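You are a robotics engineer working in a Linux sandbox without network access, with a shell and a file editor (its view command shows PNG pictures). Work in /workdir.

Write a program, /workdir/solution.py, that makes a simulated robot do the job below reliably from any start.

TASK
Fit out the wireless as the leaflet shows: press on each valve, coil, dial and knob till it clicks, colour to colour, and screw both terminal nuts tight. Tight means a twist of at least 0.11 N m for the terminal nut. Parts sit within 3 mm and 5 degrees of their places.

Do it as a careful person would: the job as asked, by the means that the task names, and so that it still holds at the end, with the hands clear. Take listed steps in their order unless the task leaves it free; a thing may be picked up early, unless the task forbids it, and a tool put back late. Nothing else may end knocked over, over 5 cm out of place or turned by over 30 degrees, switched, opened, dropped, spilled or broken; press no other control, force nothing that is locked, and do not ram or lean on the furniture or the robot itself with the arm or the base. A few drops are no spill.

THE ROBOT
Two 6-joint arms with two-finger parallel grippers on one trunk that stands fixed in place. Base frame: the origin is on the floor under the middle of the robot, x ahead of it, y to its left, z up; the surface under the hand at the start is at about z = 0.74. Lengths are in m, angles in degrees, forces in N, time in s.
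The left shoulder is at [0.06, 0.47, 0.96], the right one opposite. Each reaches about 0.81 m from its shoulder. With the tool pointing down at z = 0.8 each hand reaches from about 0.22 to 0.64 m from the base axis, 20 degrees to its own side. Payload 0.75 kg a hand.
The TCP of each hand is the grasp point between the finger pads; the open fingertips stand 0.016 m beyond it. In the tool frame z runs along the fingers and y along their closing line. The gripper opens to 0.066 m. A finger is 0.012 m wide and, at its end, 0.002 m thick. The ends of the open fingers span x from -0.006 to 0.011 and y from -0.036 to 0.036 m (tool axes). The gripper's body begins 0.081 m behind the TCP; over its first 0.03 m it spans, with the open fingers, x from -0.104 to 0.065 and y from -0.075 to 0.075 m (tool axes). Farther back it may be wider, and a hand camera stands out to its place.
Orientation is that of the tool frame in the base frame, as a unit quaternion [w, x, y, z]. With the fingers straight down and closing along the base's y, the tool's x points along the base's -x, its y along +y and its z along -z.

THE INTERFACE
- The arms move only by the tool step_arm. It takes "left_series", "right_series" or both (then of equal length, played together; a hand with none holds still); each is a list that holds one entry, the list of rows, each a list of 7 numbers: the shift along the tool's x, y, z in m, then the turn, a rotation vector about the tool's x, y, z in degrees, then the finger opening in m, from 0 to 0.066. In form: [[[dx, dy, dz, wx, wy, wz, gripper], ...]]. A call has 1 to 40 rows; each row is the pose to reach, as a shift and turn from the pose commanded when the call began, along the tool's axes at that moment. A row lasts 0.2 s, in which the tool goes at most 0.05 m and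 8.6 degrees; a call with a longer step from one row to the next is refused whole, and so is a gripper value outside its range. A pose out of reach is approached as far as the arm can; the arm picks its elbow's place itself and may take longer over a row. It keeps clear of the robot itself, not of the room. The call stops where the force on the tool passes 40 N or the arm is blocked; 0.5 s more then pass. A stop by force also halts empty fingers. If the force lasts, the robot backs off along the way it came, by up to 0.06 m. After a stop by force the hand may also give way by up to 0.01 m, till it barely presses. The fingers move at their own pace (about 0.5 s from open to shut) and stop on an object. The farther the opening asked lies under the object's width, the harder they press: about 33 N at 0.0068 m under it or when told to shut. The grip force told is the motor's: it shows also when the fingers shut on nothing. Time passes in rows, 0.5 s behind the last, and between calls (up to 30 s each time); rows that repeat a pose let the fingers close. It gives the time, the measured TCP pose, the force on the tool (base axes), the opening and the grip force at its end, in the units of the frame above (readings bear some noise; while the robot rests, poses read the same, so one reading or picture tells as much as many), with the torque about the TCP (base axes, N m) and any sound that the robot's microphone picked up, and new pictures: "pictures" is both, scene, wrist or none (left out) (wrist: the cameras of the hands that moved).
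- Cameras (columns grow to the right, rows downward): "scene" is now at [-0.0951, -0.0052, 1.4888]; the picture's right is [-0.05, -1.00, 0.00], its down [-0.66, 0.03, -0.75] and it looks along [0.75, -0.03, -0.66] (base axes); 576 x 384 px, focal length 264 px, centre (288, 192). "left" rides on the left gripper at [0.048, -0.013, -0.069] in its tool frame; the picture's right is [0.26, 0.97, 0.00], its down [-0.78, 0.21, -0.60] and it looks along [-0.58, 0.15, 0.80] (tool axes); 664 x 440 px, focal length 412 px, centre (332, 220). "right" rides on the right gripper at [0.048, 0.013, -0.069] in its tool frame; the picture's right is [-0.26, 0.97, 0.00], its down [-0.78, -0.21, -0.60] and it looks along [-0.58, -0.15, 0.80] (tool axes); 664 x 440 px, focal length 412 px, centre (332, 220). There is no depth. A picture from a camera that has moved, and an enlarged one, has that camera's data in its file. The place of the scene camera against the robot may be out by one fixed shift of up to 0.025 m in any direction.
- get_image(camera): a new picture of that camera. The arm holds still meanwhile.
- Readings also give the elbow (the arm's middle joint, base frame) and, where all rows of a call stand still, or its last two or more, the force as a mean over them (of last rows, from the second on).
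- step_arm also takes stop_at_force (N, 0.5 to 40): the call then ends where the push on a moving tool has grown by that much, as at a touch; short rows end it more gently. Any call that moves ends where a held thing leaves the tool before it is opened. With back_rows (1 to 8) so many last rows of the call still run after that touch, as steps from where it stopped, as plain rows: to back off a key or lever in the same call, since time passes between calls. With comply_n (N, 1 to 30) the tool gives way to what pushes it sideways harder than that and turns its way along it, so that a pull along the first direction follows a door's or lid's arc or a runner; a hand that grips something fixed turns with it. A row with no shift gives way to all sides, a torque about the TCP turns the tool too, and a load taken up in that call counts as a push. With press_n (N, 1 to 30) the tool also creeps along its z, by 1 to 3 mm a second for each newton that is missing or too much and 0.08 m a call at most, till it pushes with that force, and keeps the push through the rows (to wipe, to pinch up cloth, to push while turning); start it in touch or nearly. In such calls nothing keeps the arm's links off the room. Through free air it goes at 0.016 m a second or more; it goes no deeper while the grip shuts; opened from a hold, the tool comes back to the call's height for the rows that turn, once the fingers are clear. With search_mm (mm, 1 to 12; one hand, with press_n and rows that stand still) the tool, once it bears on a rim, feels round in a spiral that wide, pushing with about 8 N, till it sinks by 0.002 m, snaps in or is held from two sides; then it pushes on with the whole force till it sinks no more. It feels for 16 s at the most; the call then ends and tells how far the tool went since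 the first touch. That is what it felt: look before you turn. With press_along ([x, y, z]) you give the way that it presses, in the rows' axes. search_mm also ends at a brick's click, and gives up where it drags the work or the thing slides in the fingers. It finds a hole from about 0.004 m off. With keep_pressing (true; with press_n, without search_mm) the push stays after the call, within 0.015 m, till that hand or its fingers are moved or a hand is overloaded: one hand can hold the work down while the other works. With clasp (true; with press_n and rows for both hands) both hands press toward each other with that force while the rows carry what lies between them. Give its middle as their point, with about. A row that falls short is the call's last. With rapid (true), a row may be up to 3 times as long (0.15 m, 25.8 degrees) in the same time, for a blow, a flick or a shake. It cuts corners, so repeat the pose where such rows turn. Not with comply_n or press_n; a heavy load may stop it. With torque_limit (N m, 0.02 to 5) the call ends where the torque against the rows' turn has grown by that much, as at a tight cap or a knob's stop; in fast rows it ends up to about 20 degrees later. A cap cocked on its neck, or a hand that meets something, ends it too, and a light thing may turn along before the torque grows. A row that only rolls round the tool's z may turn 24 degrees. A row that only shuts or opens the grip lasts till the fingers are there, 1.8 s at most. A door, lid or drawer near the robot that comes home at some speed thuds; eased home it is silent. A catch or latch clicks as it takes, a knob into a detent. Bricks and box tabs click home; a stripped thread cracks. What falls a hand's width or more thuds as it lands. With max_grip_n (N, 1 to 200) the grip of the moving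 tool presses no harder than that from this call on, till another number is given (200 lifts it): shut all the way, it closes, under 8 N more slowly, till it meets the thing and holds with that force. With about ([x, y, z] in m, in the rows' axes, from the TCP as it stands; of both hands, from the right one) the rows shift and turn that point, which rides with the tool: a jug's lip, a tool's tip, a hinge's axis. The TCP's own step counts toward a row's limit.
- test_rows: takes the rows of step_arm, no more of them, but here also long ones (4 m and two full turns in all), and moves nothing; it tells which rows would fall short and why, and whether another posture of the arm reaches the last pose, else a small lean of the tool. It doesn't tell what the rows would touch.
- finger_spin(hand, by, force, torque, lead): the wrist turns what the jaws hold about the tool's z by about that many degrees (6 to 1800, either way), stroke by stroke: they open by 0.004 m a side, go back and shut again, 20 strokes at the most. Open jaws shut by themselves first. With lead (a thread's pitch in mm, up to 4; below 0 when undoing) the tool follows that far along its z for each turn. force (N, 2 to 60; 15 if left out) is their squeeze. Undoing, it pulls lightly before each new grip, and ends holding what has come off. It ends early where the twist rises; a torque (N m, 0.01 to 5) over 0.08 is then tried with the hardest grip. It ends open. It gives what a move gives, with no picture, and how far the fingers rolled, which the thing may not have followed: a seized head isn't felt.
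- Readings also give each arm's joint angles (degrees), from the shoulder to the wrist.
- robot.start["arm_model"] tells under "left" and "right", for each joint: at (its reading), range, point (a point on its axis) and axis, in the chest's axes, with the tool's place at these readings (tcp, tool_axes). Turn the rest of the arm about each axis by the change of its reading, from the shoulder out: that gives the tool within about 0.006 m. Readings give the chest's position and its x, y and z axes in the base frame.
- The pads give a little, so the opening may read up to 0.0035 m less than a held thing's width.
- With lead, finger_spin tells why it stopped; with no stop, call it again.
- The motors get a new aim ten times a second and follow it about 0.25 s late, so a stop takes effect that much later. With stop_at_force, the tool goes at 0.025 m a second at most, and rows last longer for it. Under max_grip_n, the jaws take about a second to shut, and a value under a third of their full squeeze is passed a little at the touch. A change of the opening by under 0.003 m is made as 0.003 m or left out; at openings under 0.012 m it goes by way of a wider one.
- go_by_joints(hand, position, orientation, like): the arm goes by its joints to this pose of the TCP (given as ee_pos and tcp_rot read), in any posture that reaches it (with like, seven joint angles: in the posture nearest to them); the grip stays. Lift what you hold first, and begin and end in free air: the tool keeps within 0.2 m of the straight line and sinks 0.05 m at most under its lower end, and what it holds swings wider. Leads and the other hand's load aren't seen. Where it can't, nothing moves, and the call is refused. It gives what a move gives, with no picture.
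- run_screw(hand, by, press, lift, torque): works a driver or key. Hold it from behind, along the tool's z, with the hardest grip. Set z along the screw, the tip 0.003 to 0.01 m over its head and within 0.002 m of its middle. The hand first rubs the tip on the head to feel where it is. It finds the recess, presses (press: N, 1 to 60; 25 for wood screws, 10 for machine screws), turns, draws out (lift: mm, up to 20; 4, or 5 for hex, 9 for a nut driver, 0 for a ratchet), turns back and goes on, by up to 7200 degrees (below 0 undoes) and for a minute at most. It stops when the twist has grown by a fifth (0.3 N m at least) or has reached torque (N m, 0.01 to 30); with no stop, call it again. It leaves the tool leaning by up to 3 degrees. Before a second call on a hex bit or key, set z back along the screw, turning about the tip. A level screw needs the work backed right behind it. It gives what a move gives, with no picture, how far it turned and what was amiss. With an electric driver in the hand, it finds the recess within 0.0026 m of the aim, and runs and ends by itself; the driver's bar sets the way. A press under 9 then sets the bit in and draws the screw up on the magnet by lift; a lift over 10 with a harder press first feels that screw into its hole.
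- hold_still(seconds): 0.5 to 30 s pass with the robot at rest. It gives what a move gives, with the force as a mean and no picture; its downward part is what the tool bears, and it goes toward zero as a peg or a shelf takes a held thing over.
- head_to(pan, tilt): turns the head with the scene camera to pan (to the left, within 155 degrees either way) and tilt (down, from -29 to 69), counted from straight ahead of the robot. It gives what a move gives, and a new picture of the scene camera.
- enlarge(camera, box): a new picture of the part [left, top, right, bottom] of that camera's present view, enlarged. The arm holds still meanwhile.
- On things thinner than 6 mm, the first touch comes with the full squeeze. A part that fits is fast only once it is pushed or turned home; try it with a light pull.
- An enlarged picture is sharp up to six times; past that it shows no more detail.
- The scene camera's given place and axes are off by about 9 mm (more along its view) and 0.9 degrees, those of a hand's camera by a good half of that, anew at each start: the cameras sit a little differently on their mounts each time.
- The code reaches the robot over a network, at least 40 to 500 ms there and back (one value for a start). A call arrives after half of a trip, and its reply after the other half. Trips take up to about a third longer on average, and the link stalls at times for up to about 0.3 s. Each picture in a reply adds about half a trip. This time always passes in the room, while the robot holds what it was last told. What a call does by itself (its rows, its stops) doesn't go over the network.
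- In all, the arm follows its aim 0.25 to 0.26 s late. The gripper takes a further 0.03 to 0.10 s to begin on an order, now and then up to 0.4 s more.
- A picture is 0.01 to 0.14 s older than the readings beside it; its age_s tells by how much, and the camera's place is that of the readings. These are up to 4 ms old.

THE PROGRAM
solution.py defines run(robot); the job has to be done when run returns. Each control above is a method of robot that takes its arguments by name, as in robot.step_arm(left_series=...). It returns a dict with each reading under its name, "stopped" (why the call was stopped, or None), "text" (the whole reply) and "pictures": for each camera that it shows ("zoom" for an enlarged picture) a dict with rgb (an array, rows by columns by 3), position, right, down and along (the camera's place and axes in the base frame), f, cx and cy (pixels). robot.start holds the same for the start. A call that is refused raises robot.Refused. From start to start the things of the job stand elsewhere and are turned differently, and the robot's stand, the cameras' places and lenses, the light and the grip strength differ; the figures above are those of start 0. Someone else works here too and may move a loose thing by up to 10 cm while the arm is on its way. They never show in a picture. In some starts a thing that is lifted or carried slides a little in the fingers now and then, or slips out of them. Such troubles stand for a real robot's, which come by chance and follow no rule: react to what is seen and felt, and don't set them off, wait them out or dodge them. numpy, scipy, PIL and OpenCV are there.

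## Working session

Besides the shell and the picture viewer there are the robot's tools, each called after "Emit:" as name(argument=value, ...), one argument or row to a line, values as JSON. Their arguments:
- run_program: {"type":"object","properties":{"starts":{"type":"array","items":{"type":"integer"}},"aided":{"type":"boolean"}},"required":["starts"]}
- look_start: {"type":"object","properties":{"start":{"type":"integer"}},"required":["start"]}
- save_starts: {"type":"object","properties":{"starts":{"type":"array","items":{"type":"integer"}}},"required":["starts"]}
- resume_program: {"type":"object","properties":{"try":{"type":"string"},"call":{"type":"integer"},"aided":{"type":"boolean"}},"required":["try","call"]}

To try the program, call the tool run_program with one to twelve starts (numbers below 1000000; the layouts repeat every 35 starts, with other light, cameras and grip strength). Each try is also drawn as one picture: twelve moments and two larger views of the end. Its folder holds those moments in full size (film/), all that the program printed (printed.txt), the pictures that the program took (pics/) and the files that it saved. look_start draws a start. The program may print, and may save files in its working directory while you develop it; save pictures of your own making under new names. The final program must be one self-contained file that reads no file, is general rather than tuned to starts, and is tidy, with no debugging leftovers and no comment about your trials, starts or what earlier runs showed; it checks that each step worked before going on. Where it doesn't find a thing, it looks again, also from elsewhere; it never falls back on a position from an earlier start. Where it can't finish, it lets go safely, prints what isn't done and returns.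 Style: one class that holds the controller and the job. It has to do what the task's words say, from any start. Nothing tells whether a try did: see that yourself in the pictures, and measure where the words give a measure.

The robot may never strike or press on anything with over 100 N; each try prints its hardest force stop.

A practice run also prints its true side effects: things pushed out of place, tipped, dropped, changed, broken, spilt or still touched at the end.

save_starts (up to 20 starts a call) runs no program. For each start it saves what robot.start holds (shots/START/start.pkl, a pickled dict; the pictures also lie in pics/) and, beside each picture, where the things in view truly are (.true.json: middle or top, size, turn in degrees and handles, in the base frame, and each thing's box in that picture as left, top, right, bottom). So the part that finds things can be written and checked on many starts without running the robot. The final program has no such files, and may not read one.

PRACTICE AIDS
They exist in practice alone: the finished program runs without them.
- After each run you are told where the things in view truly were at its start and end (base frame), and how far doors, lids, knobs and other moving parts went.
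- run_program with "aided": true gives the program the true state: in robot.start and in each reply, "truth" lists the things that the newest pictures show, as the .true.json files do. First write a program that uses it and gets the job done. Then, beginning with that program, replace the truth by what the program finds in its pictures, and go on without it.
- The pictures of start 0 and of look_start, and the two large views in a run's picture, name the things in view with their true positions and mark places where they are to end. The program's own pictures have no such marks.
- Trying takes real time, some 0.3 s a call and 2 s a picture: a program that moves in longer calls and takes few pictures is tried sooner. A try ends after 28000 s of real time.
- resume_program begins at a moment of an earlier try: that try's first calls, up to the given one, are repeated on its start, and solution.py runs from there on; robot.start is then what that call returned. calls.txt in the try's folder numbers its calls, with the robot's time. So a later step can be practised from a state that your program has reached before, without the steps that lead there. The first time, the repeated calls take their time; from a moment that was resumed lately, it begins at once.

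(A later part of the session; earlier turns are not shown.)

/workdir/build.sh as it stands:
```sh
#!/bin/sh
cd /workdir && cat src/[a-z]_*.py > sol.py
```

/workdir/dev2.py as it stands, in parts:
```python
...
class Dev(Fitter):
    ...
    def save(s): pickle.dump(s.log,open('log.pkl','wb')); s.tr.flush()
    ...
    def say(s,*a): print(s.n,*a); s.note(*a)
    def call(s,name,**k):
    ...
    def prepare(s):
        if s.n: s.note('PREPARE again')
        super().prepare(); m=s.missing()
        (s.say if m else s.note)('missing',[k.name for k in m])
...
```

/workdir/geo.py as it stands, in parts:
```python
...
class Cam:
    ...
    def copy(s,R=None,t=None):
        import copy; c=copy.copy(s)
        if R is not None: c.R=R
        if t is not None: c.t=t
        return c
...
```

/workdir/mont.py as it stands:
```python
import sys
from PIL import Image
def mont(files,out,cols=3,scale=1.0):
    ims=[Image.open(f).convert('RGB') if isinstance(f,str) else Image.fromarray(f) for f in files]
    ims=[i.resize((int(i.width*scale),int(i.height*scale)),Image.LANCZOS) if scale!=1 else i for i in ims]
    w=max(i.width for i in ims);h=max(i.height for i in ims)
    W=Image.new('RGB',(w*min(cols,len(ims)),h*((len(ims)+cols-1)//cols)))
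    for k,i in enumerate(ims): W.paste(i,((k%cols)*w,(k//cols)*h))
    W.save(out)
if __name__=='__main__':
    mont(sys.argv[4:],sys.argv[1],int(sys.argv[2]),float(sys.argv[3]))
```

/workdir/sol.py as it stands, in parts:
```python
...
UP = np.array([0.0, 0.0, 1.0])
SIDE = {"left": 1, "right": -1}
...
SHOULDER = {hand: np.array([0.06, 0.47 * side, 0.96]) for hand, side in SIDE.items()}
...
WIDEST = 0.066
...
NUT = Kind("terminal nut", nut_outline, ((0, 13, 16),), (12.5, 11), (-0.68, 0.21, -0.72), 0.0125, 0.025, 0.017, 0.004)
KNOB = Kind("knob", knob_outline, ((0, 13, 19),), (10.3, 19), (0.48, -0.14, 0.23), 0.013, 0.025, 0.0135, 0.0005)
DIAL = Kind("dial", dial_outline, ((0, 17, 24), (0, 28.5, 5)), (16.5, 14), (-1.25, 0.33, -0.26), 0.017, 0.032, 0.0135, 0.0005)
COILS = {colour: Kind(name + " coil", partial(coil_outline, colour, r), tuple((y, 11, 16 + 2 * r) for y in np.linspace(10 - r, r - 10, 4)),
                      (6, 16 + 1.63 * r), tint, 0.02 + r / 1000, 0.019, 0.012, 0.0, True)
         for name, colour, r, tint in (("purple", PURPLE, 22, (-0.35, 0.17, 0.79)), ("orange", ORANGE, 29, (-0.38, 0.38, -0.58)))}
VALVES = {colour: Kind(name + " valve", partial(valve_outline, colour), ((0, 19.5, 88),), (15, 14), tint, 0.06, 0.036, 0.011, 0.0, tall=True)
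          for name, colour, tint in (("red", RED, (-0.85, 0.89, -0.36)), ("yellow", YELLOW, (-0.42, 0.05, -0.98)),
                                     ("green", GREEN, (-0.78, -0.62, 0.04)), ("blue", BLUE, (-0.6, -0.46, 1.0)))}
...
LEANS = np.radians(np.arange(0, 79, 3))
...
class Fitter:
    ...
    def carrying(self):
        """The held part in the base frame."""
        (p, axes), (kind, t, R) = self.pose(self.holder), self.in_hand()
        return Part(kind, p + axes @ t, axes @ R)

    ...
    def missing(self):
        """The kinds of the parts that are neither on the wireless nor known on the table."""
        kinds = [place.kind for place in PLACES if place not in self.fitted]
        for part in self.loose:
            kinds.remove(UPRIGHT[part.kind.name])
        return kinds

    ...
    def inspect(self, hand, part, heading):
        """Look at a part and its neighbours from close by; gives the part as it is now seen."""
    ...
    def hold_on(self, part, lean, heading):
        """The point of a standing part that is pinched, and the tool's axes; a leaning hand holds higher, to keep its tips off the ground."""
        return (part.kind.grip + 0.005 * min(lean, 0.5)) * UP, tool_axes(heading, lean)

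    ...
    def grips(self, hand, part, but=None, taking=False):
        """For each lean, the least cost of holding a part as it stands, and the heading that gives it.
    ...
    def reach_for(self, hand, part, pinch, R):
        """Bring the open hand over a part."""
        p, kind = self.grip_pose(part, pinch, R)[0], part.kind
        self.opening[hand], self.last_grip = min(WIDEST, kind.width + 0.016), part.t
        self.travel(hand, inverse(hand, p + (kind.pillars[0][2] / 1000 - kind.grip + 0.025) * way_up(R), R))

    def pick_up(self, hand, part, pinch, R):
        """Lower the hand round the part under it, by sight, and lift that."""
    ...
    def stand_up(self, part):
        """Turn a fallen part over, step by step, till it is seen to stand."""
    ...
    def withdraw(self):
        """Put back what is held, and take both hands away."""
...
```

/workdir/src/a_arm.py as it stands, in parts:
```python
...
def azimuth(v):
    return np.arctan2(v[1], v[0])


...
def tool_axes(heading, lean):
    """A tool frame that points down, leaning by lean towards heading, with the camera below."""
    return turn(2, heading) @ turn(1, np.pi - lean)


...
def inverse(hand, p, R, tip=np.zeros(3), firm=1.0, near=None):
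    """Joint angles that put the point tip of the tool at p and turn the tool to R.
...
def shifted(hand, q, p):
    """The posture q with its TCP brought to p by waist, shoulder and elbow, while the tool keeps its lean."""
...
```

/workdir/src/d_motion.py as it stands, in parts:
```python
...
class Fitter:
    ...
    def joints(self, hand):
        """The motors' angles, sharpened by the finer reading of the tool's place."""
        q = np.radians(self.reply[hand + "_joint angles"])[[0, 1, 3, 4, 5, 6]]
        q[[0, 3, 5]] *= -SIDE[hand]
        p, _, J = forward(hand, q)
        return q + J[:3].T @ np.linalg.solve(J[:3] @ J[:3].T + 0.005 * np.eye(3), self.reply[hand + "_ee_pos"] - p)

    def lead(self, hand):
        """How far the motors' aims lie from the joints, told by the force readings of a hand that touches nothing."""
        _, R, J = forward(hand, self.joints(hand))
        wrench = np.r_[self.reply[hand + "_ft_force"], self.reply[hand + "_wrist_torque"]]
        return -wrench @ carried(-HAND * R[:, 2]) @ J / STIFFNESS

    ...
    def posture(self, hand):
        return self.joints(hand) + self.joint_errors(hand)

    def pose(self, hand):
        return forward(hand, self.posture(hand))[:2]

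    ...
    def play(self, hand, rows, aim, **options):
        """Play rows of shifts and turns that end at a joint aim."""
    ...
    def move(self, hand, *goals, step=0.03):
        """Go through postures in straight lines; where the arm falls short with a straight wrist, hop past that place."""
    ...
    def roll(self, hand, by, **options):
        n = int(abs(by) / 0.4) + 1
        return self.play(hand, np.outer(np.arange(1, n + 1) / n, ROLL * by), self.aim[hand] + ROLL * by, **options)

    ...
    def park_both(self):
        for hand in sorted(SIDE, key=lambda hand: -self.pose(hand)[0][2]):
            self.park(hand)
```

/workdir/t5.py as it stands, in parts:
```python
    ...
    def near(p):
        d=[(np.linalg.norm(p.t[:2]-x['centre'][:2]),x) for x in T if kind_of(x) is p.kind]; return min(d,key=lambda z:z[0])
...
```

```bash
cd /workdir; cat src/f_find.py src/g_plan.py src/z_run.py; cat ed.py
```

```text
    # ------------------------------------------------------------ finding the loose parts

    def clear_view(self, camera, picture):
        """A view without the hands and the parts that are on the wireless."""
        return blinded(self.view(camera, picture), self.hands_in(camera) + self.fitted_hulls())

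    def ground(self, view):
        """The points of the table and the panel that a view shows."""
        (t, R), (rows, columns) = self.wireless(), view.rgb.shape[:2]
        pixels = lattice(np.arange(0, columns, 3), np.arange(0, rows, 3), [0])[:, :2]
        rays = np.c_[(pixels - view.c) / view.f, np.ones(len(pixels))] @ view.R.T
        rays /= np.minimum(rays[:, 2:], -1e-3)
        low, high = (np.c_[view.t[:2] + rays[:, :2] * (z - view.t[2]), np.full(len(rays), z)] for z in (TABLE, TABLE + PANEL / 1000))
        under, panel = ((np.abs((points - t) @ R[:, :2]) < FOOTPRINT).all(1) for points in (low, high))
        table = ~panel & ~under & (np.abs(low[:, :2] - [0.54, 0]) < [0.33, 0.58]).all(1)
        table &= (low[:, 0] < t[0] + 0.22) | (np.abs(low[:, 1] - t[1]) > 0.2)
        return np.vstack([low[table], high[panel]])

    def survey_views(self):
        """Views of the table, first from the head and then from the hands."""
        yield self.clear_view("scene", self.find_wireless())
        for side in SIDE.values():
            yield self.clear_view("scene", self.picture("scene", np.array([0.5, 0.3 * side, TABLE]), 780 / self.head.f))
        for x, y, swing in ((0.62, 0.3, -30), (0.62, 0.32, 35), (0.42, 0.25, 0), (0.55, 0.05, 0)):
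            for hand, side in SIDE.items():
                point = np.array([x, y * side, TABLE])
                heading = azimuth(point - SHOULDER[hand]) + np.radians(swing) * side
                self.opening[hand] = WIDEST
                self.travel(hand, inverse(hand, *self.viewpoint(hand, point, 0.34, 0.1, heading)))
                view = self.clear_view(hand, self.picture(hand))
                self.park(hand)
                yield view

    def missing(self):
        """The kinds of the parts that are neither on the wireless nor known on the table."""
        kinds = [place.kind for place in PLACES if place not in self.fitted]
        for part in self.loose:
            kinds.remove(UPRIGHT[part.kind.name])
        return kinds

    def search(self, views, kinds, near, within):
        """Add the part of one of these kinds that the views show within a distance of a point, if there is one; gives it."""
        known, grounds = [hull_of(part) for part in self.loose], map(self.ground, views)
        grounds = [feet[(cdist(feet, [near])[:, 0] < within) & (cdist(feet, [*SHOULDER.values()]).min(1) < 0.8)] for feet in grounds]
        part = best_spotted([(blinded(view, known), feet) for view, feet in zip(views, grounds)], kinds, near)
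        self.loose += [part] * (part is not None)
        return part

    def survey(self):
        """Find all the loose parts anew; those that are not found standing are sought lying near the last grip."""
        self.park_both()
        kinds, before, found, views = {place.kind for place in PLACES if place not in self.fitted}, self.loose, [], []
        for view in self.survey_views():
            views.append(view)
            found += spot(view, kinds, self.ground(view))
            self.loose = []
            for _, part in sorted(found, key=lambda scored: -scored[0]):
                if part.kind in self.missing() and all(np.linalg.norm(part.t - other.t) > 0.022 for other in self.loose):
                    self.loose.append(part)
            if len(views) >= 3 and not self.missing():
                break
        if self.last_grip is not None:
            for kind in self.missing():
                lying = [part.t for part in before if part.kind.fall and part.kind.name == kind.name]
                self.search(views, FALLS[kind], (lying or [self.last_grip])[0], 0.4)
            for part in self.loose:
                if part.kind.fall or not any(old.kind is part.kind and np.linalg.norm(old.t - part.t) < 0.012 for old in before):
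                    self.examine(part)

    def examine(self, part):
        """Look from close by at how a part rests; gives it as it is now seen, or None."""
        hand, kind = min(SIDE, key=lambda hand: np.linalg.norm(part.t - SHOULDER[hand])), UPRIGHT[part.kind.name]
        others, guess, views = [other for other in self.loose if other is not part], part._replace(kind=kind), []
        self.loose, self.opening[hand] = others + [guess], WIDEST
        for pose in self.vantages(hand, guess, azimuth(part.t - SHOULDER[hand]))[:3]:
            self.travel(hand, inverse(hand, *pose))
            views.append(self.clear_view(hand, self.picture(hand)))
        self.park(hand)
        self.loose = others
        return self.search(views, [kind] + FALLS[kind], part.t, 0.07)

    def vantages(self, hand, part, heading):
        """Roomy tool poses in which a hand's camera has a part in plain sight, looking about along a heading."""
        top, points, options = part.kind.pillars[0][2] / 1000, hand_points(hand, WIDEST), []
        target, pillars, others = part.t + top / 3 * UP, self.pillars(), self.pillars(part)
        for back, lean, swing in lattice([0, 0.04, 0.08, 0.14], [-0.4, -0.1, 0.2, 0.4, 0.6], np.arange(-3, 4) * 0.3):
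            p, R = self.viewpoint(hand, target, 0.17 + top + back, lean, heading + swing)
            hidden = self.clearance(np.linspace(target, p + R @ MOUNT[hand][0], 16)[2:], others) < 0.008
            cost = (back / 0.04) ** 2 + (1 + R[2, 2]) * 30 + 2 * (lean < 0) + (swing / 0.3) ** 2 + 10 * hidden
            options.append((cost + self.strain(hand, p - 0.015 * UP, R, points, pillars), swing, (p, R)))
        return best_apart(options, np.inf)

    def inspect(self, hand, part, heading):
        """Look at a part and its neighbours from close by; gives the part as it is now seen."""
        k = next(k for k, other in enumerate(self.loose) if other is part)
        self.opening[hand] = WIDEST
        for pose in self.vantages(hand, part, heading)[:3]:
            self.travel(hand, inverse(hand, *pose))
            view = self.clear_view(hand, self.picture(hand))
            seen = [settle(view, other, 8, 15) or (0, None) for other in self.loose]
            if seen[k][0] > 0.52:
                self.loose = [new if agree > 0.6 or old is part else old for old, (agree, new) in zip(self.loose, seen)]
                return self.loose[k]
        raise RuntimeError(f"the {part.kind.name} is not where it was")

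    def seems_gone(self, part):
        """Whether the head has a clear view of a part's place and does not see the part there."""
        agree, seen = settle(self.clear_view("scene", self.picture("scene", part.t + 0.03 * UP, 6.0)), part, 5, 10) or (0, None)
        return seen is not None and agree < 0.4

    # ------------------------------------------------------------ planning

    def hold_on(self, part, lean, heading):
        """The point of a standing part that is pinched, and the tool's axes; a leaning hand holds higher, to keep its tips off the ground."""
        return (part.kind.grip + 0.005 * min(lean, 0.5)) * UP, tool_axes(heading, lean)

    def grip_pose(self, part, pinch, R):
        """The tool pose at which the pads meet at a point of a part."""
        return part.t + part.R @ pinch - R @ PINCH, R

    def strain(self, hand, p, R, points, pillars, reserve=0.0):
        """The cost of a tool pose, from the arm's stretch, the wrist's posture, the room round the hand and the shoulder's way."""
        reach = stretch(hand, p, R)
        if not 0.26 < reach < 0.601:
            return np.inf
        gap, q = self.clearance(p + points @ R.T, pillars, 0.015 * (points[:, 2] > -0.012)), seed(hand, p, R)
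        _, shoulder, _, _, wrist, _ = q - self.state[OFFSET[hand]]
        if gap < 0.001 or shoulder > LOWEST or wrist > 2.1:
            return np.inf
        lack = np.array([reach - 0.53, 0.016 - gap, shoulder + 0.06 + reserve - LOWEST, 0.1 - abs(wrist)]) / [0.025, 0.003, 0.02, 0.06]
        return (np.maximum(lack, 0) ** 2).sum() + 1.5 * q[3] ** 2

    def grips(self, hand, part, but=None, taking=False):
        """For each lean, the least cost of holding a part as it stands, and the heading that gives it.

        A flat part turns to fit the fingers that take it, and has a little play on its pins. Pressing takes a reserve of way.
        """
        radial, pillars = azimuth(part.t - SHOULDER[hand]), self.pillars(but)
        points = hand_points(hand, min(WIDEST, part.kind.width + (0.016 if taking else 0.009)))
        if part.kind.flat:
            skews = np.arange(-5, 6) * np.radians(5 if taking else 1.2)
            headings, extra = half_turns_off(azimuth(part.R[:, 1])) + skews, (skews / (0.1 if taking else 0.022)) ** 2
        else:
            swings = np.radians(np.arange(-90, 91, 10))
            headings, extra = radial + swings, swings**2
        costs = np.array([[self.strain(hand, *self.grip_pose(part, *self.hold_on(part, lean, heading)), points, pillars, 0 if taking else 0.04)
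                           for heading in headings] for lean in LEANS]) + extra + LEANS[:, None] ** 2
        return costs.min(1), headings[costs.argmin(1)]

    def transfer(self, hand, part, pick, goal, put):
        """The best grasp for taking a part to where goal stands, given the grips at both ends."""
        costs = pick[0] + put[0] + self.wary[hand]
        k = costs.argmin()
        return Grasp(costs[k], hand, part, LEANS[k], pick[1][k], goal, turn(2, put[1][k] - np.pi / 2 * part.kind.flat))

    def free_spots(self, kind, areas):
        """Parts of a kind at the roomiest spot of each area, where one may be set down to be taken afresh."""
        pillars, foot = self.pillars(), body_of(kind) * [1, 1, 0]
        for x, y in areas:
            spots = lattice(x + np.array([0.03, 0, -0.03]), y + np.array([0, 0.03, -0.03]), [TABLE])
            room = np.array([min(0.045, self.room(t + foot, pillars)) for t in spots])
            if room.max() > 0.025:
                yield Part(kind, spots[room.argmax()], turn(2, -np.pi / 2))

    def righting(self, hand, part):
        """The cost of standing a fallen part up, the tool's axes as it is gripped, and the pinch and axes as it is first let go.

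        Where it cannot be turned as it lies, it is first laid where it can.
        """
        kind, (pinch, axis, swings, tip, rise) = part.kind, part.kind.fall
        points, pillars = hand_points(hand, min(WIDEST, kind.width + 0.016)), self.pillars(part)
        holds = [tool_axes(side, lean) for side in (np.pi / 2, -np.pi / 2) for lean in np.radians(np.arange(-55, 76, 5))]

        def costs(at, axes):
            return [self.strain(hand, at - axes @ R @ PINCH, axes @ R, points, pillars) + 1 - (axes @ R)[2, 2] ** 2 for R in holds]

        swung = [part.R @ exp(np.multiply(axis, swing)) for swing in swings]
        picks = np.array([costs(part.t + part.R @ pinch + LIFT, axes) for axes in swung]) + kind.flat * (np.c_[list(swings)] / 0.25) ** 2
        spots = [spot.t for spot in self.free_spots(UPRIGHT[kind.name], FRONT + SIDES) if spot.t[1] * SIDE[hand] > -0.05]
        spots = [(t, turn(2, heading)) for t in spots for heading in np.arange(12) * np.pi / 6]
        ends = [(t + rise * UP + R @ turn(0, tip) @ LIFT, R @ turn(0, tip)) for t, R in spots]
        ends += [(t + pinch[2] * UP + LIFT, R) for t, R in spots if self.room(hull_of(Part(kind, t - R @ pinch, R)), pillars) > 0.02]
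        puts = np.reshape([costs(*end) for end in ends], (-1, len(holds)))
        turned, laid = puts[:len(spots)], puts[len(spots):]
        laid += (laid + turned.min(0, initial=np.inf)).min(1, keepdims=True) + 12
        total = picks[:, None] + puts
        if UPRIGHT[kind.name].flat:
            total[np.abs(swings) > 0.01, :len(spots)] = np.inf
        if not np.isfinite(total).any():
            return np.inf, None, None
        swing, end, hold = np.unravel_index(total.argmin(), total.shape)
        return total.min(), swung[swing] @ holds[hold], (ends[end][0], ends[end][1] @ holds[hold])

    def plan(self, place):
        """Choose a part for a place and a grasp that takes it there, or first to a spot where it is better got at."""
        parts = [part for part in self.loose if part.kind is place.kind]
        if not parts:
            raise RuntimeError(f"no {place.kind.name} is to be seen")
        places = [place] + [other for other in PLACES if other.kind is place.kind and other not in self.fitted + [place]]
        picks = [{hand: self.grips(hand, part, part, True) for hand in SIDE} for part in parts]
        puts = [{hand: self.grips(hand, self.on_panel(other, other.kind.home), other) for hand in SIDE} for other in places]
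        spots = [(spot, {hand: self.grips(hand, spot, None, True) for hand in SIDE}) for spot in self.free_spots(place.kind, FRONT)]

        def best(part, pick, goal, put):
            return min((self.transfer(hand, part, pick[hand], goal, put[hand]) for hand in SIDE), key=lambda grasp: grasp.cost)

        def route(part, pick, other, put):
            goal = self.on_panel(other, other.kind.home)
            grasps = [best(part, pick, goal, put)]
            for spot, grips in spots:
                first = best(part, pick, spot, grips)
                grasps.append(first._replace(cost=first.cost + best(spot, grips, goal, put).cost + 12))
            return min(grasps, key=lambda grasp: grasp.cost)

        routes = [[route(part, pick, other, put) for part, pick in zip(parts, picks)] for other, put in zip(places, puts)]
        costs = np.minimum([[grasp.cost for grasp in row] for row in routes], 1e3)
        costs[0] = costs[0] * 1.1 - 1e4
        grasp = routes[0][linear_sum_assignment(costs)[1][0]]
        if grasp.cost == np.inf:
            raise RuntimeError(f"no hand can get at the {place.kind.name}")
        return grasp

    def forecast(self, places):
        """What it would cost to fit these places in this order."""
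        loose, fitted, total = self.loose, self.fitted, 0.0
        try:
            for place in places:
                grasp = self.plan(place)
                total += grasp.cost
                self.loose, self.fitted = [part for part in self.loose if part is not grasp.part], self.fitted + [place]
        except RuntimeError:
            total = np.inf
        self.loose, self.fitted = loose, fitted
        return total

    def in_order(self):
        """The places step by step as the leaflet shows them, each step from the end where the parts are best got at."""
        for step in LEAFLET:
            cost = self.forecast(step)
            yield from step[::-1] if cost > 20 and self.forecast(step[::-1]) < cost - 5 else step

def run(robot):
    Fitter(robot).run()
def sub(fn,a,b):
    fn=fn if '.' in fn else __import__('glob').glob(f'/workdir/src/{fn}_*.py')[0]
    s=open(fn).read(); assert s.count(a)==1,(fn,a,s.count(a)); open(fn,'w').write(s.replace(a,b))
def method(fn,name,new):
    """replace a whole def (method or function) by new text"""
    import re
    fn=__import__('glob').glob(f'/workdir/src/{fn}_*.py')[0]; s=open(fn).read()
    m=re.search(r'^( *)def '+name+r'\(',s,re.M); ind=m.group(1)
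    e=re.search(r'\n\n+(?= {0,%d}\S)'%len(ind),s[m.start():]); end=m.start()+e.start() if e else len(s.rstrip('\n'))
    open(fn,'w').write(s[:m.start()]+new.strip('\n')+s[end:] if new.strip() else s[:m.start()]+s[end:].lstrip('\n'))
```

```bash
cd /workdir; cat > drop.py <<'EOF'
from dev2 import *
class Drop(Dev):
    patience=30
    def tr_say(s,name,near=None):
        s.call('get_image',camera='scene')
        c=[t for t in s.truth if name in t['name'] and t['centre'][2]<0.8]
        s.say('  truth',[(t['name'],np.round(np.array(t['centre'])*1000).tolist(),t['tilt'],t['yaw']) for t in c if t['tilt']>5 or (near is not None and np.linalg.norm(np.array(t['centre'][:2])-near[:2])<0.03)])
    def toss(s,part,rng):
        picks={h:s.grips(h,part,part,True) for h in SIDE}; hand=min(SIDE,key=lambda h:picks[h][0].min())
        k=picks[hand][0].argmin()
        if picks[hand][0][k]>200: s.say('skip',part.kind.name); return False
        part=s.inspect(hand,part,picks[hand][1][k]); c,hd=s.grips(hand,part,part,True); k=c.argmin()
        s.reach_for(hand,part,*s.hold_on(part,LEANS[k],hd[k])); s.pick_up(hand,part,*s.hold_on(part,LEANS[k],hd[k]))
        low=not(part.kind.tall or part.kind.flat)
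        p,R=s.pose(hand); q=shifted(hand,s.posture(hand),p+[-0.02,0,rng.uniform(0.09,0.11)])
        s.move(hand,q)
        if low:
            p,R=s.pose(hand); q=s.posture(hand).copy(); mode=rng.integers(3)
            R2=tool_axes(azimuth(p-SHOULDER[hand]),1.3 if LEANS[k]<0.5 else 0.9)
            s.move(hand,inverse(hand,p+0.03*UP,R2))
            if mode or LEANS[k]>=0.5: s.roll(hand,rng.choice([-1,1])*rng.uniform(1.5,2.6))
        elif rng.random()<0.5: s.roll(hand,rng.choice([-1,1])*rng.uniform(0.6,1.6))
        p,R=s.pose(hand); v=R.T@np.r_[rng.normal(0,0.006,2),0.01]
        s.last_grip=s.carrying().t
        s.opening[hand]=WIDEST; s.holder=None
        s.play(hand,[np.r_[v*k,0,0,0] for k in (1,2,3)],inverse(hand,p+R@v*3,R,near=s.aim[hand]))
        s.aim[hand]=s.joints(hand)+s.lead(hand)
        s.ready=False
        return True
    def raise_it(s,name):
        for part in s.loose:
            if part.kind.name==name and part.kind.fall:
                s.say('  seen',name,'tip %.0f'%np.degrees(part.kind.fall.tip),part.t*1000,'%.0f'%np.degrees(azimuth(part.R[:,0])))
                s.stand_up(part); s.say('  STOOD',s.loose[-1].t*1000); return
        if any(k.name==name for k in s.missing()): raise RuntimeError('not found')
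        s.say('  upright')
    def attempt(s,step,*a):
        for _ in range(3):
            try:
                if not s.ready: s.prepare()
                s.park_both(); step(*a); return True
            except (RuntimeError,s.robot.Refused) as e:
                s.say('MISHAP',str(e)[:150]); s.ready=False; s.save()
        return False
    def run(s):
        s.prepare(); rng=np.random.default_rng(int(s.robot.start['left_ee_pos'][0]*1e4))
        kinds=[NUT,KNOB,DIAL,list(COILS.values())[rng.integers(2)],list(VALVES.values())[rng.integers(4)]]
        for k in rng.permutation(5):
            kind=kinds[k]; c=[p for p in s.loose if p.kind is kind]
            if not c: continue
            part=c[rng.integers(len(c))]; s.say('TOSS',kind.name,part.t*1000)
            try:
                if not s.toss(part,rng): continue
            except RuntimeError as e: s.say('toss fail',e); s.ready=False
            s.withdraw(); s.tr_say(kind.name)
            ok=s.attempt(s.raise_it,kind.name)
            s.withdraw(); s.tr_say(kind.name,s.loose[-1].t); s.save()
            if not ok: s.say('GIVE UP'); break
        s.save()
EOF
cat solution.py; ./build.sh
```

```text
import sys; sys.path.insert(0,'/workdir')
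from drop import *
def run(robot): Drop(robot).run()
```

Emit:
run_program(
  starts=[0,1,2,3],
  aided=true,
)

```text
start 0: the program ran to its end; ended at 396 s after 242 calls; force stops 0; side effects: none; picture: runs/038_start0/film.png
truly, at the start (base frame, m): valve wireless middle [0.607, -0.024, 0.776], turned -101.0 degrees; red valve middle [0.58, -0.381, 0.784], turned -117.0 degrees; yellow valve middle [0.651, -0.31, 0.784], turned -99.0 degrees; green valve middle [0.545, -0.313, 0.784], turned -96.0 degrees; blue valve middle [0.641, -0.389, 0.784], turned -86.0 degrees; orange coil middle [0.734, 0.227, 0.777], turned -100.0 degrees; purple coil middle [0.65, 0.253, 0.77], turned -106.0 degrees; large brown dial middle [0.545, 0.237, 0.752], turned -60.0 degrees; large brown dial middle [0.568, 0.374, 0.752], turned -85.0 degrees; small cream knob middle [0.362, -0.176, 0.749], turned -101.0 degrees; small cream knob middle [0.412, -0.246, 0.749], turned -96.0 degrees; small cream knob middle [0.481, -0.311, 0.749], turned -79.0 degrees; small cream knob middle [0.386, 0.116, 0.749], turned -111.0 degrees; terminal nut middle [0.414, 0.213, 0.748], turned -51.0 degrees; terminal nut middle [0.344, 0.253, 0.748], turned -58.0 degrees
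truly, at the end (base frame, m): valve wireless middle [0.607, -0.024, 0.776], turned -101.0 degrees; red valve middle [0.58, -0.381, 0.784], turned -117.0 degrees; yellow valve middle [0.651, -0.31, 0.784], turned -99.0 degrees; green valve middle [0.504, -0.245, 0.784], turned 157.0 degrees; blue valve middle [0.641, -0.389, 0.784], turned -86.0 degrees; orange coil middle [0.734, 0.227, 0.777], turned -100.0 degrees; purple coil middle [0.582, 0.287, 0.761], turned -152.0 degrees; large brown dial middle [0.541, 0.233, 0.752], turned -57.0 degrees; large brown dial middle [0.568, 0.374, 0.752], turned -85.0 degrees; small cream knob middle [0.362, -0.176, 0.749], turned -101.0 degrees; small cream knob middle [0.412, -0.246, 0.749], turned -96.0 degrees; small cream knob middle [0.481, -0.311, 0.749], turned -79.0 degrees; small cream knob middle [0.386, 0.116, 0.749], turned -111.0 degrees; terminal nut middle [0.414, 0.213, 0.748], turned -51.0 degrees; terminal nut middle [0.377, 0.189, 0.748], turned 41.0 degrees
30 TOSS terminal nut [347.8 249.7 738.9]
45 heard thud
48   truth []
58   upright
59   truth [('terminal nut', [377.0, 189.0, 748.0], 0, 41.0)]
59 TOSS green valve [ 549.8 -316.2  737.5]
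73 heard thud
75   truth [('green valve', [555.0, -246.0, 757.0], 87, 147.0)]
109   seen green valve tip 87 [ 537.6 -272.   742.9] -36
161   STOOD [ 507.4 -246.8  739.1]
162   truth [('green valve', [504.0, -245.0, 784.0], 0, 157.0)]
162 TOSS purple coil [655.4 250.6 738.2]
175 heard thud
177   truth [('purple coil', [582.0, 287.0, 761.0], 84, -152.0)]
/workdir/sol.py:630: RuntimeWarning: All-NaN slice encountered
  table, found = np.nanmedian(sample(view, project(view, feet[feet[:, 2] == feet[:, 2].min()][::40])), axis=0), []
204 missing ['purple coil']
204 MISHAP not found
231 missing ['purple coil']
231 MISHAP not found
241 missing ['purple coil']
241 MISHAP not found
242   truth [('purple coil', [582.0, 287.0, 761.0], 84, -152.0)]
242 GIVE UP

start 1: the program ran to its end; ended at 659 s after 380 calls; force stops 0; side effects: none; picture: runs/038_start1/film.png
truly, at the start (base frame, m): valve wireless middle [0.598, -0.036, 0.776], turned -106.0 degrees; red valve middle [0.597, -0.34, 0.784], turned -91.0 degrees; yellow valve middle [0.707, -0.282, 0.784], turned -97.0 degrees; green valve middle [0.561, -0.282, 0.784], turned -82.0 degrees; blue valve middle [0.673, -0.376, 0.784], turned -70.0 degrees; orange coil middle [0.677, 0.222, 0.777], turned -114.0 degrees; purple coil middle [0.628, 0.284, 0.77], turned -109.0 degrees; large brown dial middle [0.554, 0.212, 0.752], turned -93.0 degrees; large brown dial middle [0.499, 0.342, 0.752], turned -93.0 degrees; small cream knob middle [0.369, -0.211, 0.749], turned -99.0 degrees; small cream knob middle [0.414, -0.273, 0.749], turned -82.0 degrees; small cream knob middle [0.429, -0.328, 0.749], turned -79.0 degrees; small cream knob middle [0.338, 0.189, 0.749], turned -98.0 degrees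; terminal nut middle [0.379, 0.144, 0.748], turned -103.0 degrees; terminal nut middle [0.375, 0.245, 0.748], turned -78.0 degrees
truly, at the end (base frame, m): valve wireless middle [0.598, -0.036, 0.776], turned -106.0 degrees; red valve middle [0.38, 0.007, 0.784], turned -64.0 degrees; yellow valve middle [0.707, -0.282, 0.784], turned -97.0 degrees; green valve middle [0.561, -0.282, 0.784], turned -82.0 degrees; blue valve middle [0.673, -0.376, 0.784], turned -70.0 degrees; orange coil middle [0.677, 0.222, 0.777], turned -114.0 degrees; purple coil middle [0.547, 0.356, 0.75], turned -92.0 degrees; large brown dial middle [0.554, 0.212, 0.752], turned -93.0 degrees; large brown dial middle [0.379, 0.372, 0.752], turned -94.0 degrees; small cream knob middle [0.369, -0.211, 0.749], turned -99.0 degrees; small cream knob middle [0.472, -0.246, 0.749], turned -172.0 degrees; small cream knob middle [0.429, -0.328, 0.749], turned -79.0 degrees; small cream knob middle [0.338, 0.189, 0.749], turned -98.0 degrees; terminal nut middle [0.379, 0.144, 0.748], turned -103.0 degrees; terminal nut middle [0.375, 0.245, 0.748], turned -78.0 degrees
44 TOSS knob [ 414.4 -275.4  738.9]
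59 heard thud
62   truth [('small cream knob', [453.0, -201.0, 749.0], 180, -65.0)]
/workdir/sol.py:630: RuntimeWarning: All-NaN slice encountered
  table, found = np.nanmedian(sample(view, project(view, feet[feet[:, 2] == feet[:, 2].min()][::40])), axis=0), []
96   seen knob tip 80 [ 454.2 -204.1  737.8] -90
176   STOOD [ 471.4 -249.   739. ]
177   truth [('small cream knob', [472.0, -246.0, 749.0], 0, -172.0)]
177 TOSS dial [500.1 339.7 739.7]
191 heard thud
193   truth []
215   upright
216   truth [('large brown dial', [379.0, 372.0, 752.0], 0, -94.0)]
216 TOSS red valve [ 597.3 -343.9  738.2]
230 heard thud
232   truth [('red valve', [525.0, -398.0, 757.0], 87, 158.0)]
266   seen red valve tip 87 [ 528.4 -371.9  742.2] 160
293   STOOD [380.7   2.8 737.8]
294   truth [('red valve', [380.0, 7.0, 784.0], 0, -64.0)]
294 TOSS purple coil [632.1 281.1 738.5]
308 heard thud
310   truth [('purple coil', [545.0, 355.0, 750.0], 90, -93.0)]
344   seen purple coil tip 90 [548.8 359.6 738.8] -4
360 MISHAP the left hand does not get where it is to go
364 MISHAP the left hand does not get where it is to go
368 MISHAP the left hand does not get where it is to go
380   truth [('purple coil', [547.0, 356.0, 750.0], 90, -92.0)]
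380 GIVE UP

start 2: the program ran to its end; ended at 702 s after 396 calls; force stops 0; side effects: none; picture: runs/038_start2/film.png
truly, at the start (base frame, m): valve wireless middle [0.513, -0.037, 0.776], turned -104.0 degrees; red valve middle [0.544, -0.372, 0.784], turned -76.0 degrees; yellow valve middle [0.632, -0.304, 0.784], turned -58.0 degrees; green valve middle [0.539, -0.287, 0.784], turned -93.0 degrees; blue valve middle [0.629, -0.383, 0.784], turned -95.0 degrees; orange coil middle [0.641, 0.216, 0.777], turned -119.0 degrees; purple coil middle [0.666, 0.337, 0.77], turned -127.0 degrees; large brown dial middle [0.563, 0.219, 0.752], turned -89.0 degrees; large brown dial middle [0.577, 0.302, 0.752], turned -63.0 degrees; small cream knob middle [0.417, -0.287, 0.749], turned -81.0 degrees; small cream knob middle [0.413, -0.339, 0.749], turned -68.0 degrees; small cream knob middle [0.428, -0.403, 0.749], turned -127.0 degrees; small cream knob middle [0.498, 0.236, 0.749], turned -128.0 degrees; terminal nut middle [0.385, 0.262, 0.748], turned -115.0 degrees; terminal nut middle [0.468, 0.363, 0.748], turned -122.0 degrees
truly, at the end (base frame, m): valve wireless middle [0.513, -0.037, 0.776], turned -104.0 degrees; red valve middle [0.544, -0.372, 0.784], turned -76.0 degrees; yellow valve middle [0.506, -0.424, 0.784], turned 11.0 degrees; green valve middle [0.539, -0.287, 0.784], turned -93.0 degrees; blue valve middle [0.629, -0.383, 0.784], turned -95.0 degrees; orange coil middle [0.622, 0.213, 0.777], turned -119.0 degrees; purple coil middle [0.666, 0.337, 0.77], turned -127.0 degrees; large brown dial middle [0.563, 0.219, 0.752], turned -89.0 degrees; large brown dial middle [0.605, 0.289, 0.752], turned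 -63.0 degrees; small cream knob middle [0.417, -0.287, 0.749], turned -81.0 degrees; small cream knob middle [0.413, -0.339, 0.749], turned -68.0 degrees; small cream knob middle [0.428, -0.403, 0.749], turned -127.0 degrees; small cream knob middle [0.353, -0.001, 0.749], turned 8.0 degrees; terminal nut middle [0.385, 0.262, 0.748], turned -115.0 degrees; terminal nut middle [0.47, 0.378, 0.748], turned 167.0 degrees
30 TOSS yellow valve [ 634.9 -301.7  738.4]
44 heard thud
46   truth [('yellow valve', [726.0, -308.0, 758.0], 86, -12.0)]
80   seen yellow valve tip 87 [ 716.5 -331.5  741.6] -30
132   STOOD [ 508.  -422.8  739.5]
133   truth [('yellow valve', [506.0, -424.0, 784.0], 0, 11.0)]
133 TOSS knob [496.9 239.2 737.4]
148 heard thud
150   truth [('small cream knob', [340.0, 244.0, 749.0], 180, 139.0)]
/workdir/sol.py:630: RuntimeWarning: All-NaN slice encountered
  table, found = np.nanmedian(sample(view, project(view, feet[feet[:, 2] == feet[:, 2].min()][::40])), axis=0), []
184   seen knob tip 80 [338.9 244.1 736.7] -90
262   STOOD [353.3   0.9 739.8]
263   truth [('small cream knob', [353.0, -1.0, 749.0], 0, 8.0)]
263 TOSS dial [575.1 304.9 740.3]
277 heard thud
280   truth []
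290   upright
291   truth [('large brown dial', [605.0, 289.0, 752.0], 0, -63.0)]
291 TOSS terminal nut [465.9 365.2 739.7]
306 heard thud
309   truth [('terminal nut', [506.0, 337.0, 748.0], 180, -24.0)]
343   seen terminal nut tip 80 [507.3 340.  736.7] -90
369   STOOD [467.4 380.1 739.2]
370   truth [('terminal nut', [470.0, 378.0, 748.0], 0, 167.0)]
370 TOSS orange coil [644.3 222.6 736.3]
383 heard thud
385   truth []
395   upright
396   truth [('orange coil', [622.0, 213.0, 777.0], 0, -119.0)]

start 3: the program ran to its end; ended at 275 s after 150 calls; force stops 0; side effects: none; picture: runs/038_start3/film.png
truly, at the start (base frame, m): valve wireless middle [0.582, -0.006, 0.776], turned -87.0 degrees; red valve middle [0.589, -0.353, 0.784], turned -89.0 degrees; yellow valve middle [0.652, -0.296, 0.784], turned -105.0 degrees; green valve middle [0.553, -0.288, 0.784], turned -66.0 degrees; blue valve middle [0.571, -0.415, 0.784], turned -91.0 degrees; orange coil middle [0.657, 0.227, 0.777], turned -64.0 degrees; purple coil middle [0.623, 0.325, 0.77], turned -113.0 degrees; large brown dial middle [0.56, 0.243, 0.752], turned -108.0 degrees; large brown dial middle [0.51, 0.371, 0.752], turned -120.0 degrees; small cream knob middle [0.364, -0.176, 0.749], turned -108.0 degrees; small cream knob middle [0.494, -0.292, 0.749], turned -112.0 degrees; small cream knob middle [0.417, -0.398, 0.749], turned -72.0 degrees; small cream knob middle [0.328, 0.106, 0.749], turned -87.0 degrees; terminal nut middle [0.399, 0.217, 0.748], turned -87.0 degrees; terminal nut middle [0.36, 0.265, 0.748], turned -101.0 degrees
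truly, at the end (base frame, m): 
30 TOSS dial [512.4 370.  740.1]
44 heard thud
47   truth []
81 missing ['dial']
81 MISHAP not found
115 missing ['dial']
115 MISHAP not found
149 missing ['dial']
149 MISHAP not found
150   truth []
150 GIVE UP
```

```bash
cd /workdir; cat tr.sh; ./tr.sh 38 1 344 380 all | cut -c1-220; ls runs/038_start3 runs/038_start3/film
```

```text
#!/bin/sh
# tr.sh run start from to [all]
f=$(ls -d runs/$(printf %03d $1)_start$2/ | head -1)trace.txt
awk -v a=$3 -v b=$4 '$1>=a && $1<=b' $f | { if [ -z "$5" ]; then grep -v "^[0-9]*   [HWS]"; else cat; fi; } | cut -c1-170 | sed 's/set_in\.//; s/attempt.//; s/screw\./s./; s/travel.move/tm/; s/set_fingers/fing/; s/lower.nudge/ln/; s/  */ /g; s/\[ /[/g'
344 l prepare.survey.examine.park.tm 8 F [8.3 -3.4 1. ] Tz 0.01 w 0.066 
344 missing []
344 seen purple coil tip 90 [548.8 359.6 738.8] -4
345 l stand_up.reach_for.tm 18 F [-0.7 1. 4.2] Tz -0.18 w 0.0598 
346 l stand_up.pick_up.move 4 F [-11.2 0.3 3.4] Tz -0.07 w 0.0598 
347 S3 purple coil 0.61 [-1.7 1.4 1.3]
348 l stand_up.pick_up.nudge 5 F [3.1 0.6 3.8] Tz -0.21 w 0.0598 
349 S3 purple coil 0.57 [0.2 0.2 0.4]
350 l stand_up.pick_up.nudge 4 F [0.5 -0.2 4.3] Tz -0.19 w 0.0598 
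351 l stand_up.pick_up.close_on.fing 3 F [1.6 0. 4.1] Tz -0.14 w 0.0425 
352 l stand_up.pick_up.move 4 F [14.7 -0.1 -8.8] Tz 0.18 w 0.0425 
353 H left NONE
354 l stand_up.set_down.tm 20 F [-10.6 0.5 0.7] Tz 0.16 w 0.0425 
355 l stand_up.set_down.tm 20 F [-12.3 3. 1. ] Tz 0.11 w 0.0425 
356 l stand_up.set_down.tm 20 F [0.3 -0.2 2.9] Tz 0.09 w 0.0425 
357 l stand_up.set_down.tm 7 F [0.8 -1.4 1.7] Tz 0.06 w 0.0425 
357 SHORT
358 l stand_up.set_down.tm 2 F [-5. 3.7 3.9] Tz -0.01 w 0.0425 
358 SHORT
359 l stand_up.set_down.tm 2 F [-9. 6.2 4.2] Tz -0.01 w 0.0425 
359 SHORT
360 l stand_up.set_down.tm 1 F [-8.7 6.4 4. ] Tz -0.1 w 0.0425 
360 SHORT
360 MISHAP the left hand does not get where it is to go
360 PREPARE again
361 l prepare.withdraw.move 11 F [1. -1.4 -6.8] Tz 0.06 w 0.0425 
361 SHORT
362 l prepare.withdraw.move 2 F [7.3 -3.9 -6.7] Tz 0.04 w 0.0425 
362 SHORT
363 l prepare.withdraw.move 1 F [10.4 -7.7 -4.4] Tz -0.02 w 0.0425 
363 SHORT
364 l prepare.withdraw.move 1 F [11.1 -7.2 -5.1] Tz 0.08 w 0.0425 
364 SHORT
364 MISHAP the left hand does not get where it is to go
364 PREPARE again
365 l prepare.withdraw.move 2 F [13.9 -9.2 -4.2] Tz 0.01 w 0.0425 
365 SHORT
366 l prepare.withdraw.move 1 F [13.4 -8.8 -5.3] Tz -0.03 w 0.0425 
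366 SHORT
367 l prepare.withdraw.move 1 F [13.8 -8.6 -4.6] Tz 0.0 w 0.0425 
367 SHORT
368 l prepare.withdraw.move 1 F [13.2 -8.6 -4.5] Tz 0.03 w 0.0425 
368 SHORT
368 MISHAP the left hand does not get where it is to go
369 l withdraw.set_down.tm 20 F [1.4 -0.1 3.6] Tz -0.08 w 0.0425 
370 l withdraw.set_down.tm 20 F [0.4 0.5 4.6] Tz -0.18 w 0.0425 
371 l withdraw.set_down.tm 20 F [2.9 -0.7 2.9] Tz -0.24 w 0.0425 
372 l withdraw.set_down.tm 3 F [-6.8 0.8 3.3] Tz -0.23 w 0.0425 
373 H left 0.60/100 [0.5 -0.1 0.4] [-0.3 -2.3 0.1]
374 l withdraw.set_down.move 9 F [-14. 1.3 2.8] Tz 0.15 w 0.0425 
375 l withdraw.set_down.nudge 7 F [-6.5 -0.2 3.2] Tz -0.09 w 0.0425 
376 l withdraw.set_down.nudge 3 F [-11.5 0.3 9. ] Tz -0.21 w 0.0425 
377 l withdraw.set_down.let_go.ease 3 F [-3.7 0.4 0.8] Tz 0.17 w 0.0425 
378 l withdraw.set_down.let_go.fing 3 F [-2.7 0.2 0.5] Tz 0.16 w 0.0534 
379 l withdraw.set_down.park.tm 19 F [8.9 -1. 0.8] Tz 0.01 w 0.0534 
380 truth [('purple coil', [547.0, 356.0, 750.0], 90, -92.0)]
380 GIVE UP
runs/038_start3:
calls.txt
film
film.png
log.pkl
pics
printed.txt
solution.py
trace.txt

runs/038_start3/film:
00_0s.png
01_17s.png
02_40s.png
03_57s.png
04_74s.png
05_91s.png
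06_110s.png
07_138s.png
08_164s.png
09_198s.png
10_247s.png
11_275s.png
```

View /workdir/runs/038_start3/film.png

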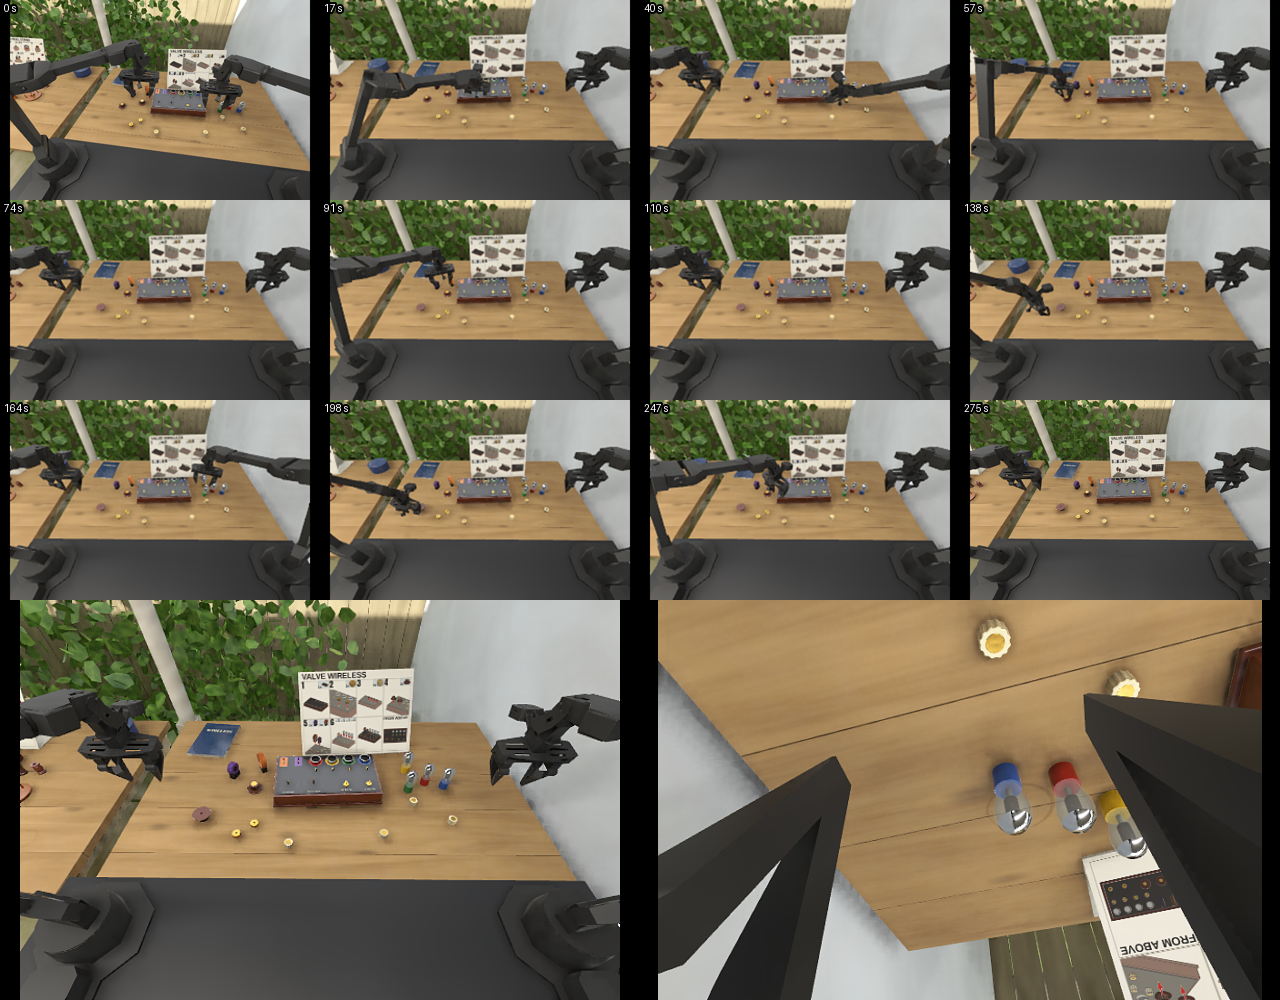

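```bash
cd /workdir; cat off.py; ./tr.sh 38 3 44 82 all | cut -c1-150 | grep -v " [lr] prepare"; cat fc.py | head -40
```

```text
import pickle,glob,cv2,time
from sol import *
import sol
from mont import mont
np.set_printoptions(precision=1,suppress=True,linewidth=200)
KINDS={p.kind.name:p.kind for p in PLACES}
_c={}
def load(run,start):
    if (run,start) not in _c:
        _c.clear(); _c[run,start]=pickle.load(open(glob.glob(f'/workdir/runs/{run:03d}_start{start}/log.pkl')[0],'rb'))
    return _c[run,start]
def pic(e):
    (c,p),=list(e['cams'].items())[:1]
    return dict(p,rgb=cv2.imdecode(p['rgb'],1))
def cam(e): return e['args'].get('camera') or list(e['cams'])[0]
class R0: pass
def restore(run,start,n,when='before'):
    L=load(run,start); r=R0()
    r.start=dict([e for e in L[:n] if 'left_ee_pos' in e][-1],pictures=pickle.load(open(f'/workdir/shots/{start%35}/start.pkl','rb'))['pictures'])
    f=Fitter(r); s=L[n-1][when]
    for k in ('state','doubt','mount','aim','astray','opening','last_seen','holder'): setattr(f,k,pickle.loads(pickle.dumps(s[k])))
    P=lambda p:Part(KINDS[p[0]],*p[1:])
    f.held=s['held'] and P(s['held']); f.loose=[P(p) for p in s['loose']]; f.fitted=[PLACES[i] for i in s['fitted']]
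    if s.get('head'): f.head=View(None,*s['head'][:2],s['head'][-1],0,{})
    return f
def truth(run,start,n=10**6):
    T={}
    for e in load(run,start)[:n]:
        if e.get('truth'): T=e['truth']
    return T
def kind_of(t):
    for k in KINDS:
        if k in t['name']: return KINDS[k]
def draw(view,outline,t,R,s=1,crop=None,col=(0,255,255),im=None):
    if im is None: im=cv2.resize((255*(np.nan_to_num(view.rgb).clip(0,255)/255)**0.75).astype(np.uint8),None,fx=s,fy=s,interpolation=cv2.INTER_CUBIC)
    px=edges_in(view,outline,t,R)[1]
    for u in px: cv2.circle(im,tuple(int(a) for a in np.round(((u+.5)*s-.5)*8)),7,col,-1,cv2.LINE_AA,3)
    if crop:
        c=(project(view,t) if not len(px) else (px.min(0)+px.max(0))/2)*s; im=cv2.getRectSubPix(im,(crop,crop),(float(round(c[0])),float(round(c[1]))))
    return im
44 l 3 F [-1.2 -0.6 -9.2] Tz 0.04 w 0.0659 thud
44 heard thud
45 l withdraw.move 2 F [-0.8 0.8 -9.2] Tz 0.04 w 0.0659 
46 l withdraw.park.tm 14 F [-6.8 0.1 -3.2] Tz -0.02 w 0.0659 
47 truth []
47 PREPARE again
48 W scene 0.78/597 [-0.1 -0. 0.1] [-0. 0. -0.]
81 missing ['dial']
81 MISHAP not found
81 PREPARE again
82 W scene 0.78/597 [0. 0. 0.] [0. -0. -0.]
"""close-view discrimination"""
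from fd import *
import sys
LAB=pickle.load(open('LAB.pkl','rb'))
def show(kind,lab=None):
    S=sorted(best_spotted.scored[1:],key=lambda s:-s[0]); x=''
    for s,p in S[:3]:
        x+=' | %.2f %s'%(s,'UP' if p.kind is kind else 'p%d'%FALLS[kind].index(p.kind))
        if lab is not None: x+=' %.0fmm %.0f°'%(np.linalg.norm(lab[2]-p.t)*1000,np.degrees(azimuth(turn(2,-lab[3])@p.R[:,0]))*p.kind.flat)
    return x
if sys.argv[1]=='fallen':
  for st in LAB:
    V=[(f,v) for n,cm,ph,f,v in views(st) if ph=='close']
    for l in LAB[st]:
        c=l[2]+0.01*UP; vs=sorted([(np.linalg.norm(project(v,c)-v.c),k) for k,(f,v) in enumerate(V)])[:2]; vs=[V[k] for d,k in vs if d<150]
        if not vs: continue
        f=vs[0][0]; f.loose=[]; kind=KINDS[l[0]]; t0=time.time()
        f.search([v for _,v in vs],[kind]+FALLS[kind],l[2],0.07)
        if 'valve' in l[0] or 'coil' in l[0]:
            s,p=max(best_spotted.scored,key=lambda s:s[0])
            if p and p.kind.fall and abs(azimuth(turn(2,-l[3])@p.R[:,0]))<0.1 and s>0.57: continue
        print(st,l[0],'p%d'%l[1],len(vs),show(kind,l),'%.0fs'%(time.time()-t0),flush=True)
else:
  for st in (71,73,76,77,80,53):
    L=load(36,st); M={}
    for e in L:
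        if 'inspect' in e['by'] and e['cams']:
            f=restore(36,st,e['n']); c=cam(e); v=f.clear_view(c,pic(e)); part=min(f.loose,key=lambda p:np.linalg.norm(project(v,p.t+0.02*UP)-v.c))
            f.loose=[p for p in f.loose if p is not part]; f.search([v],[part.kind]+FALLS[part.kind],part.t,0.07)
            up=max([s for s,p in best_spotted.scored[1:] if p.kind is part.kind],default=0); dn=max([s for s,p in best_spotted.scored[1:] if p.kind is not part.kind],default=0)
            M.setdefault(part.kind.name.split()[-1],[]).append('%.2f/%.2f'%(up,dn))
    print(st,M,flush=True)
```

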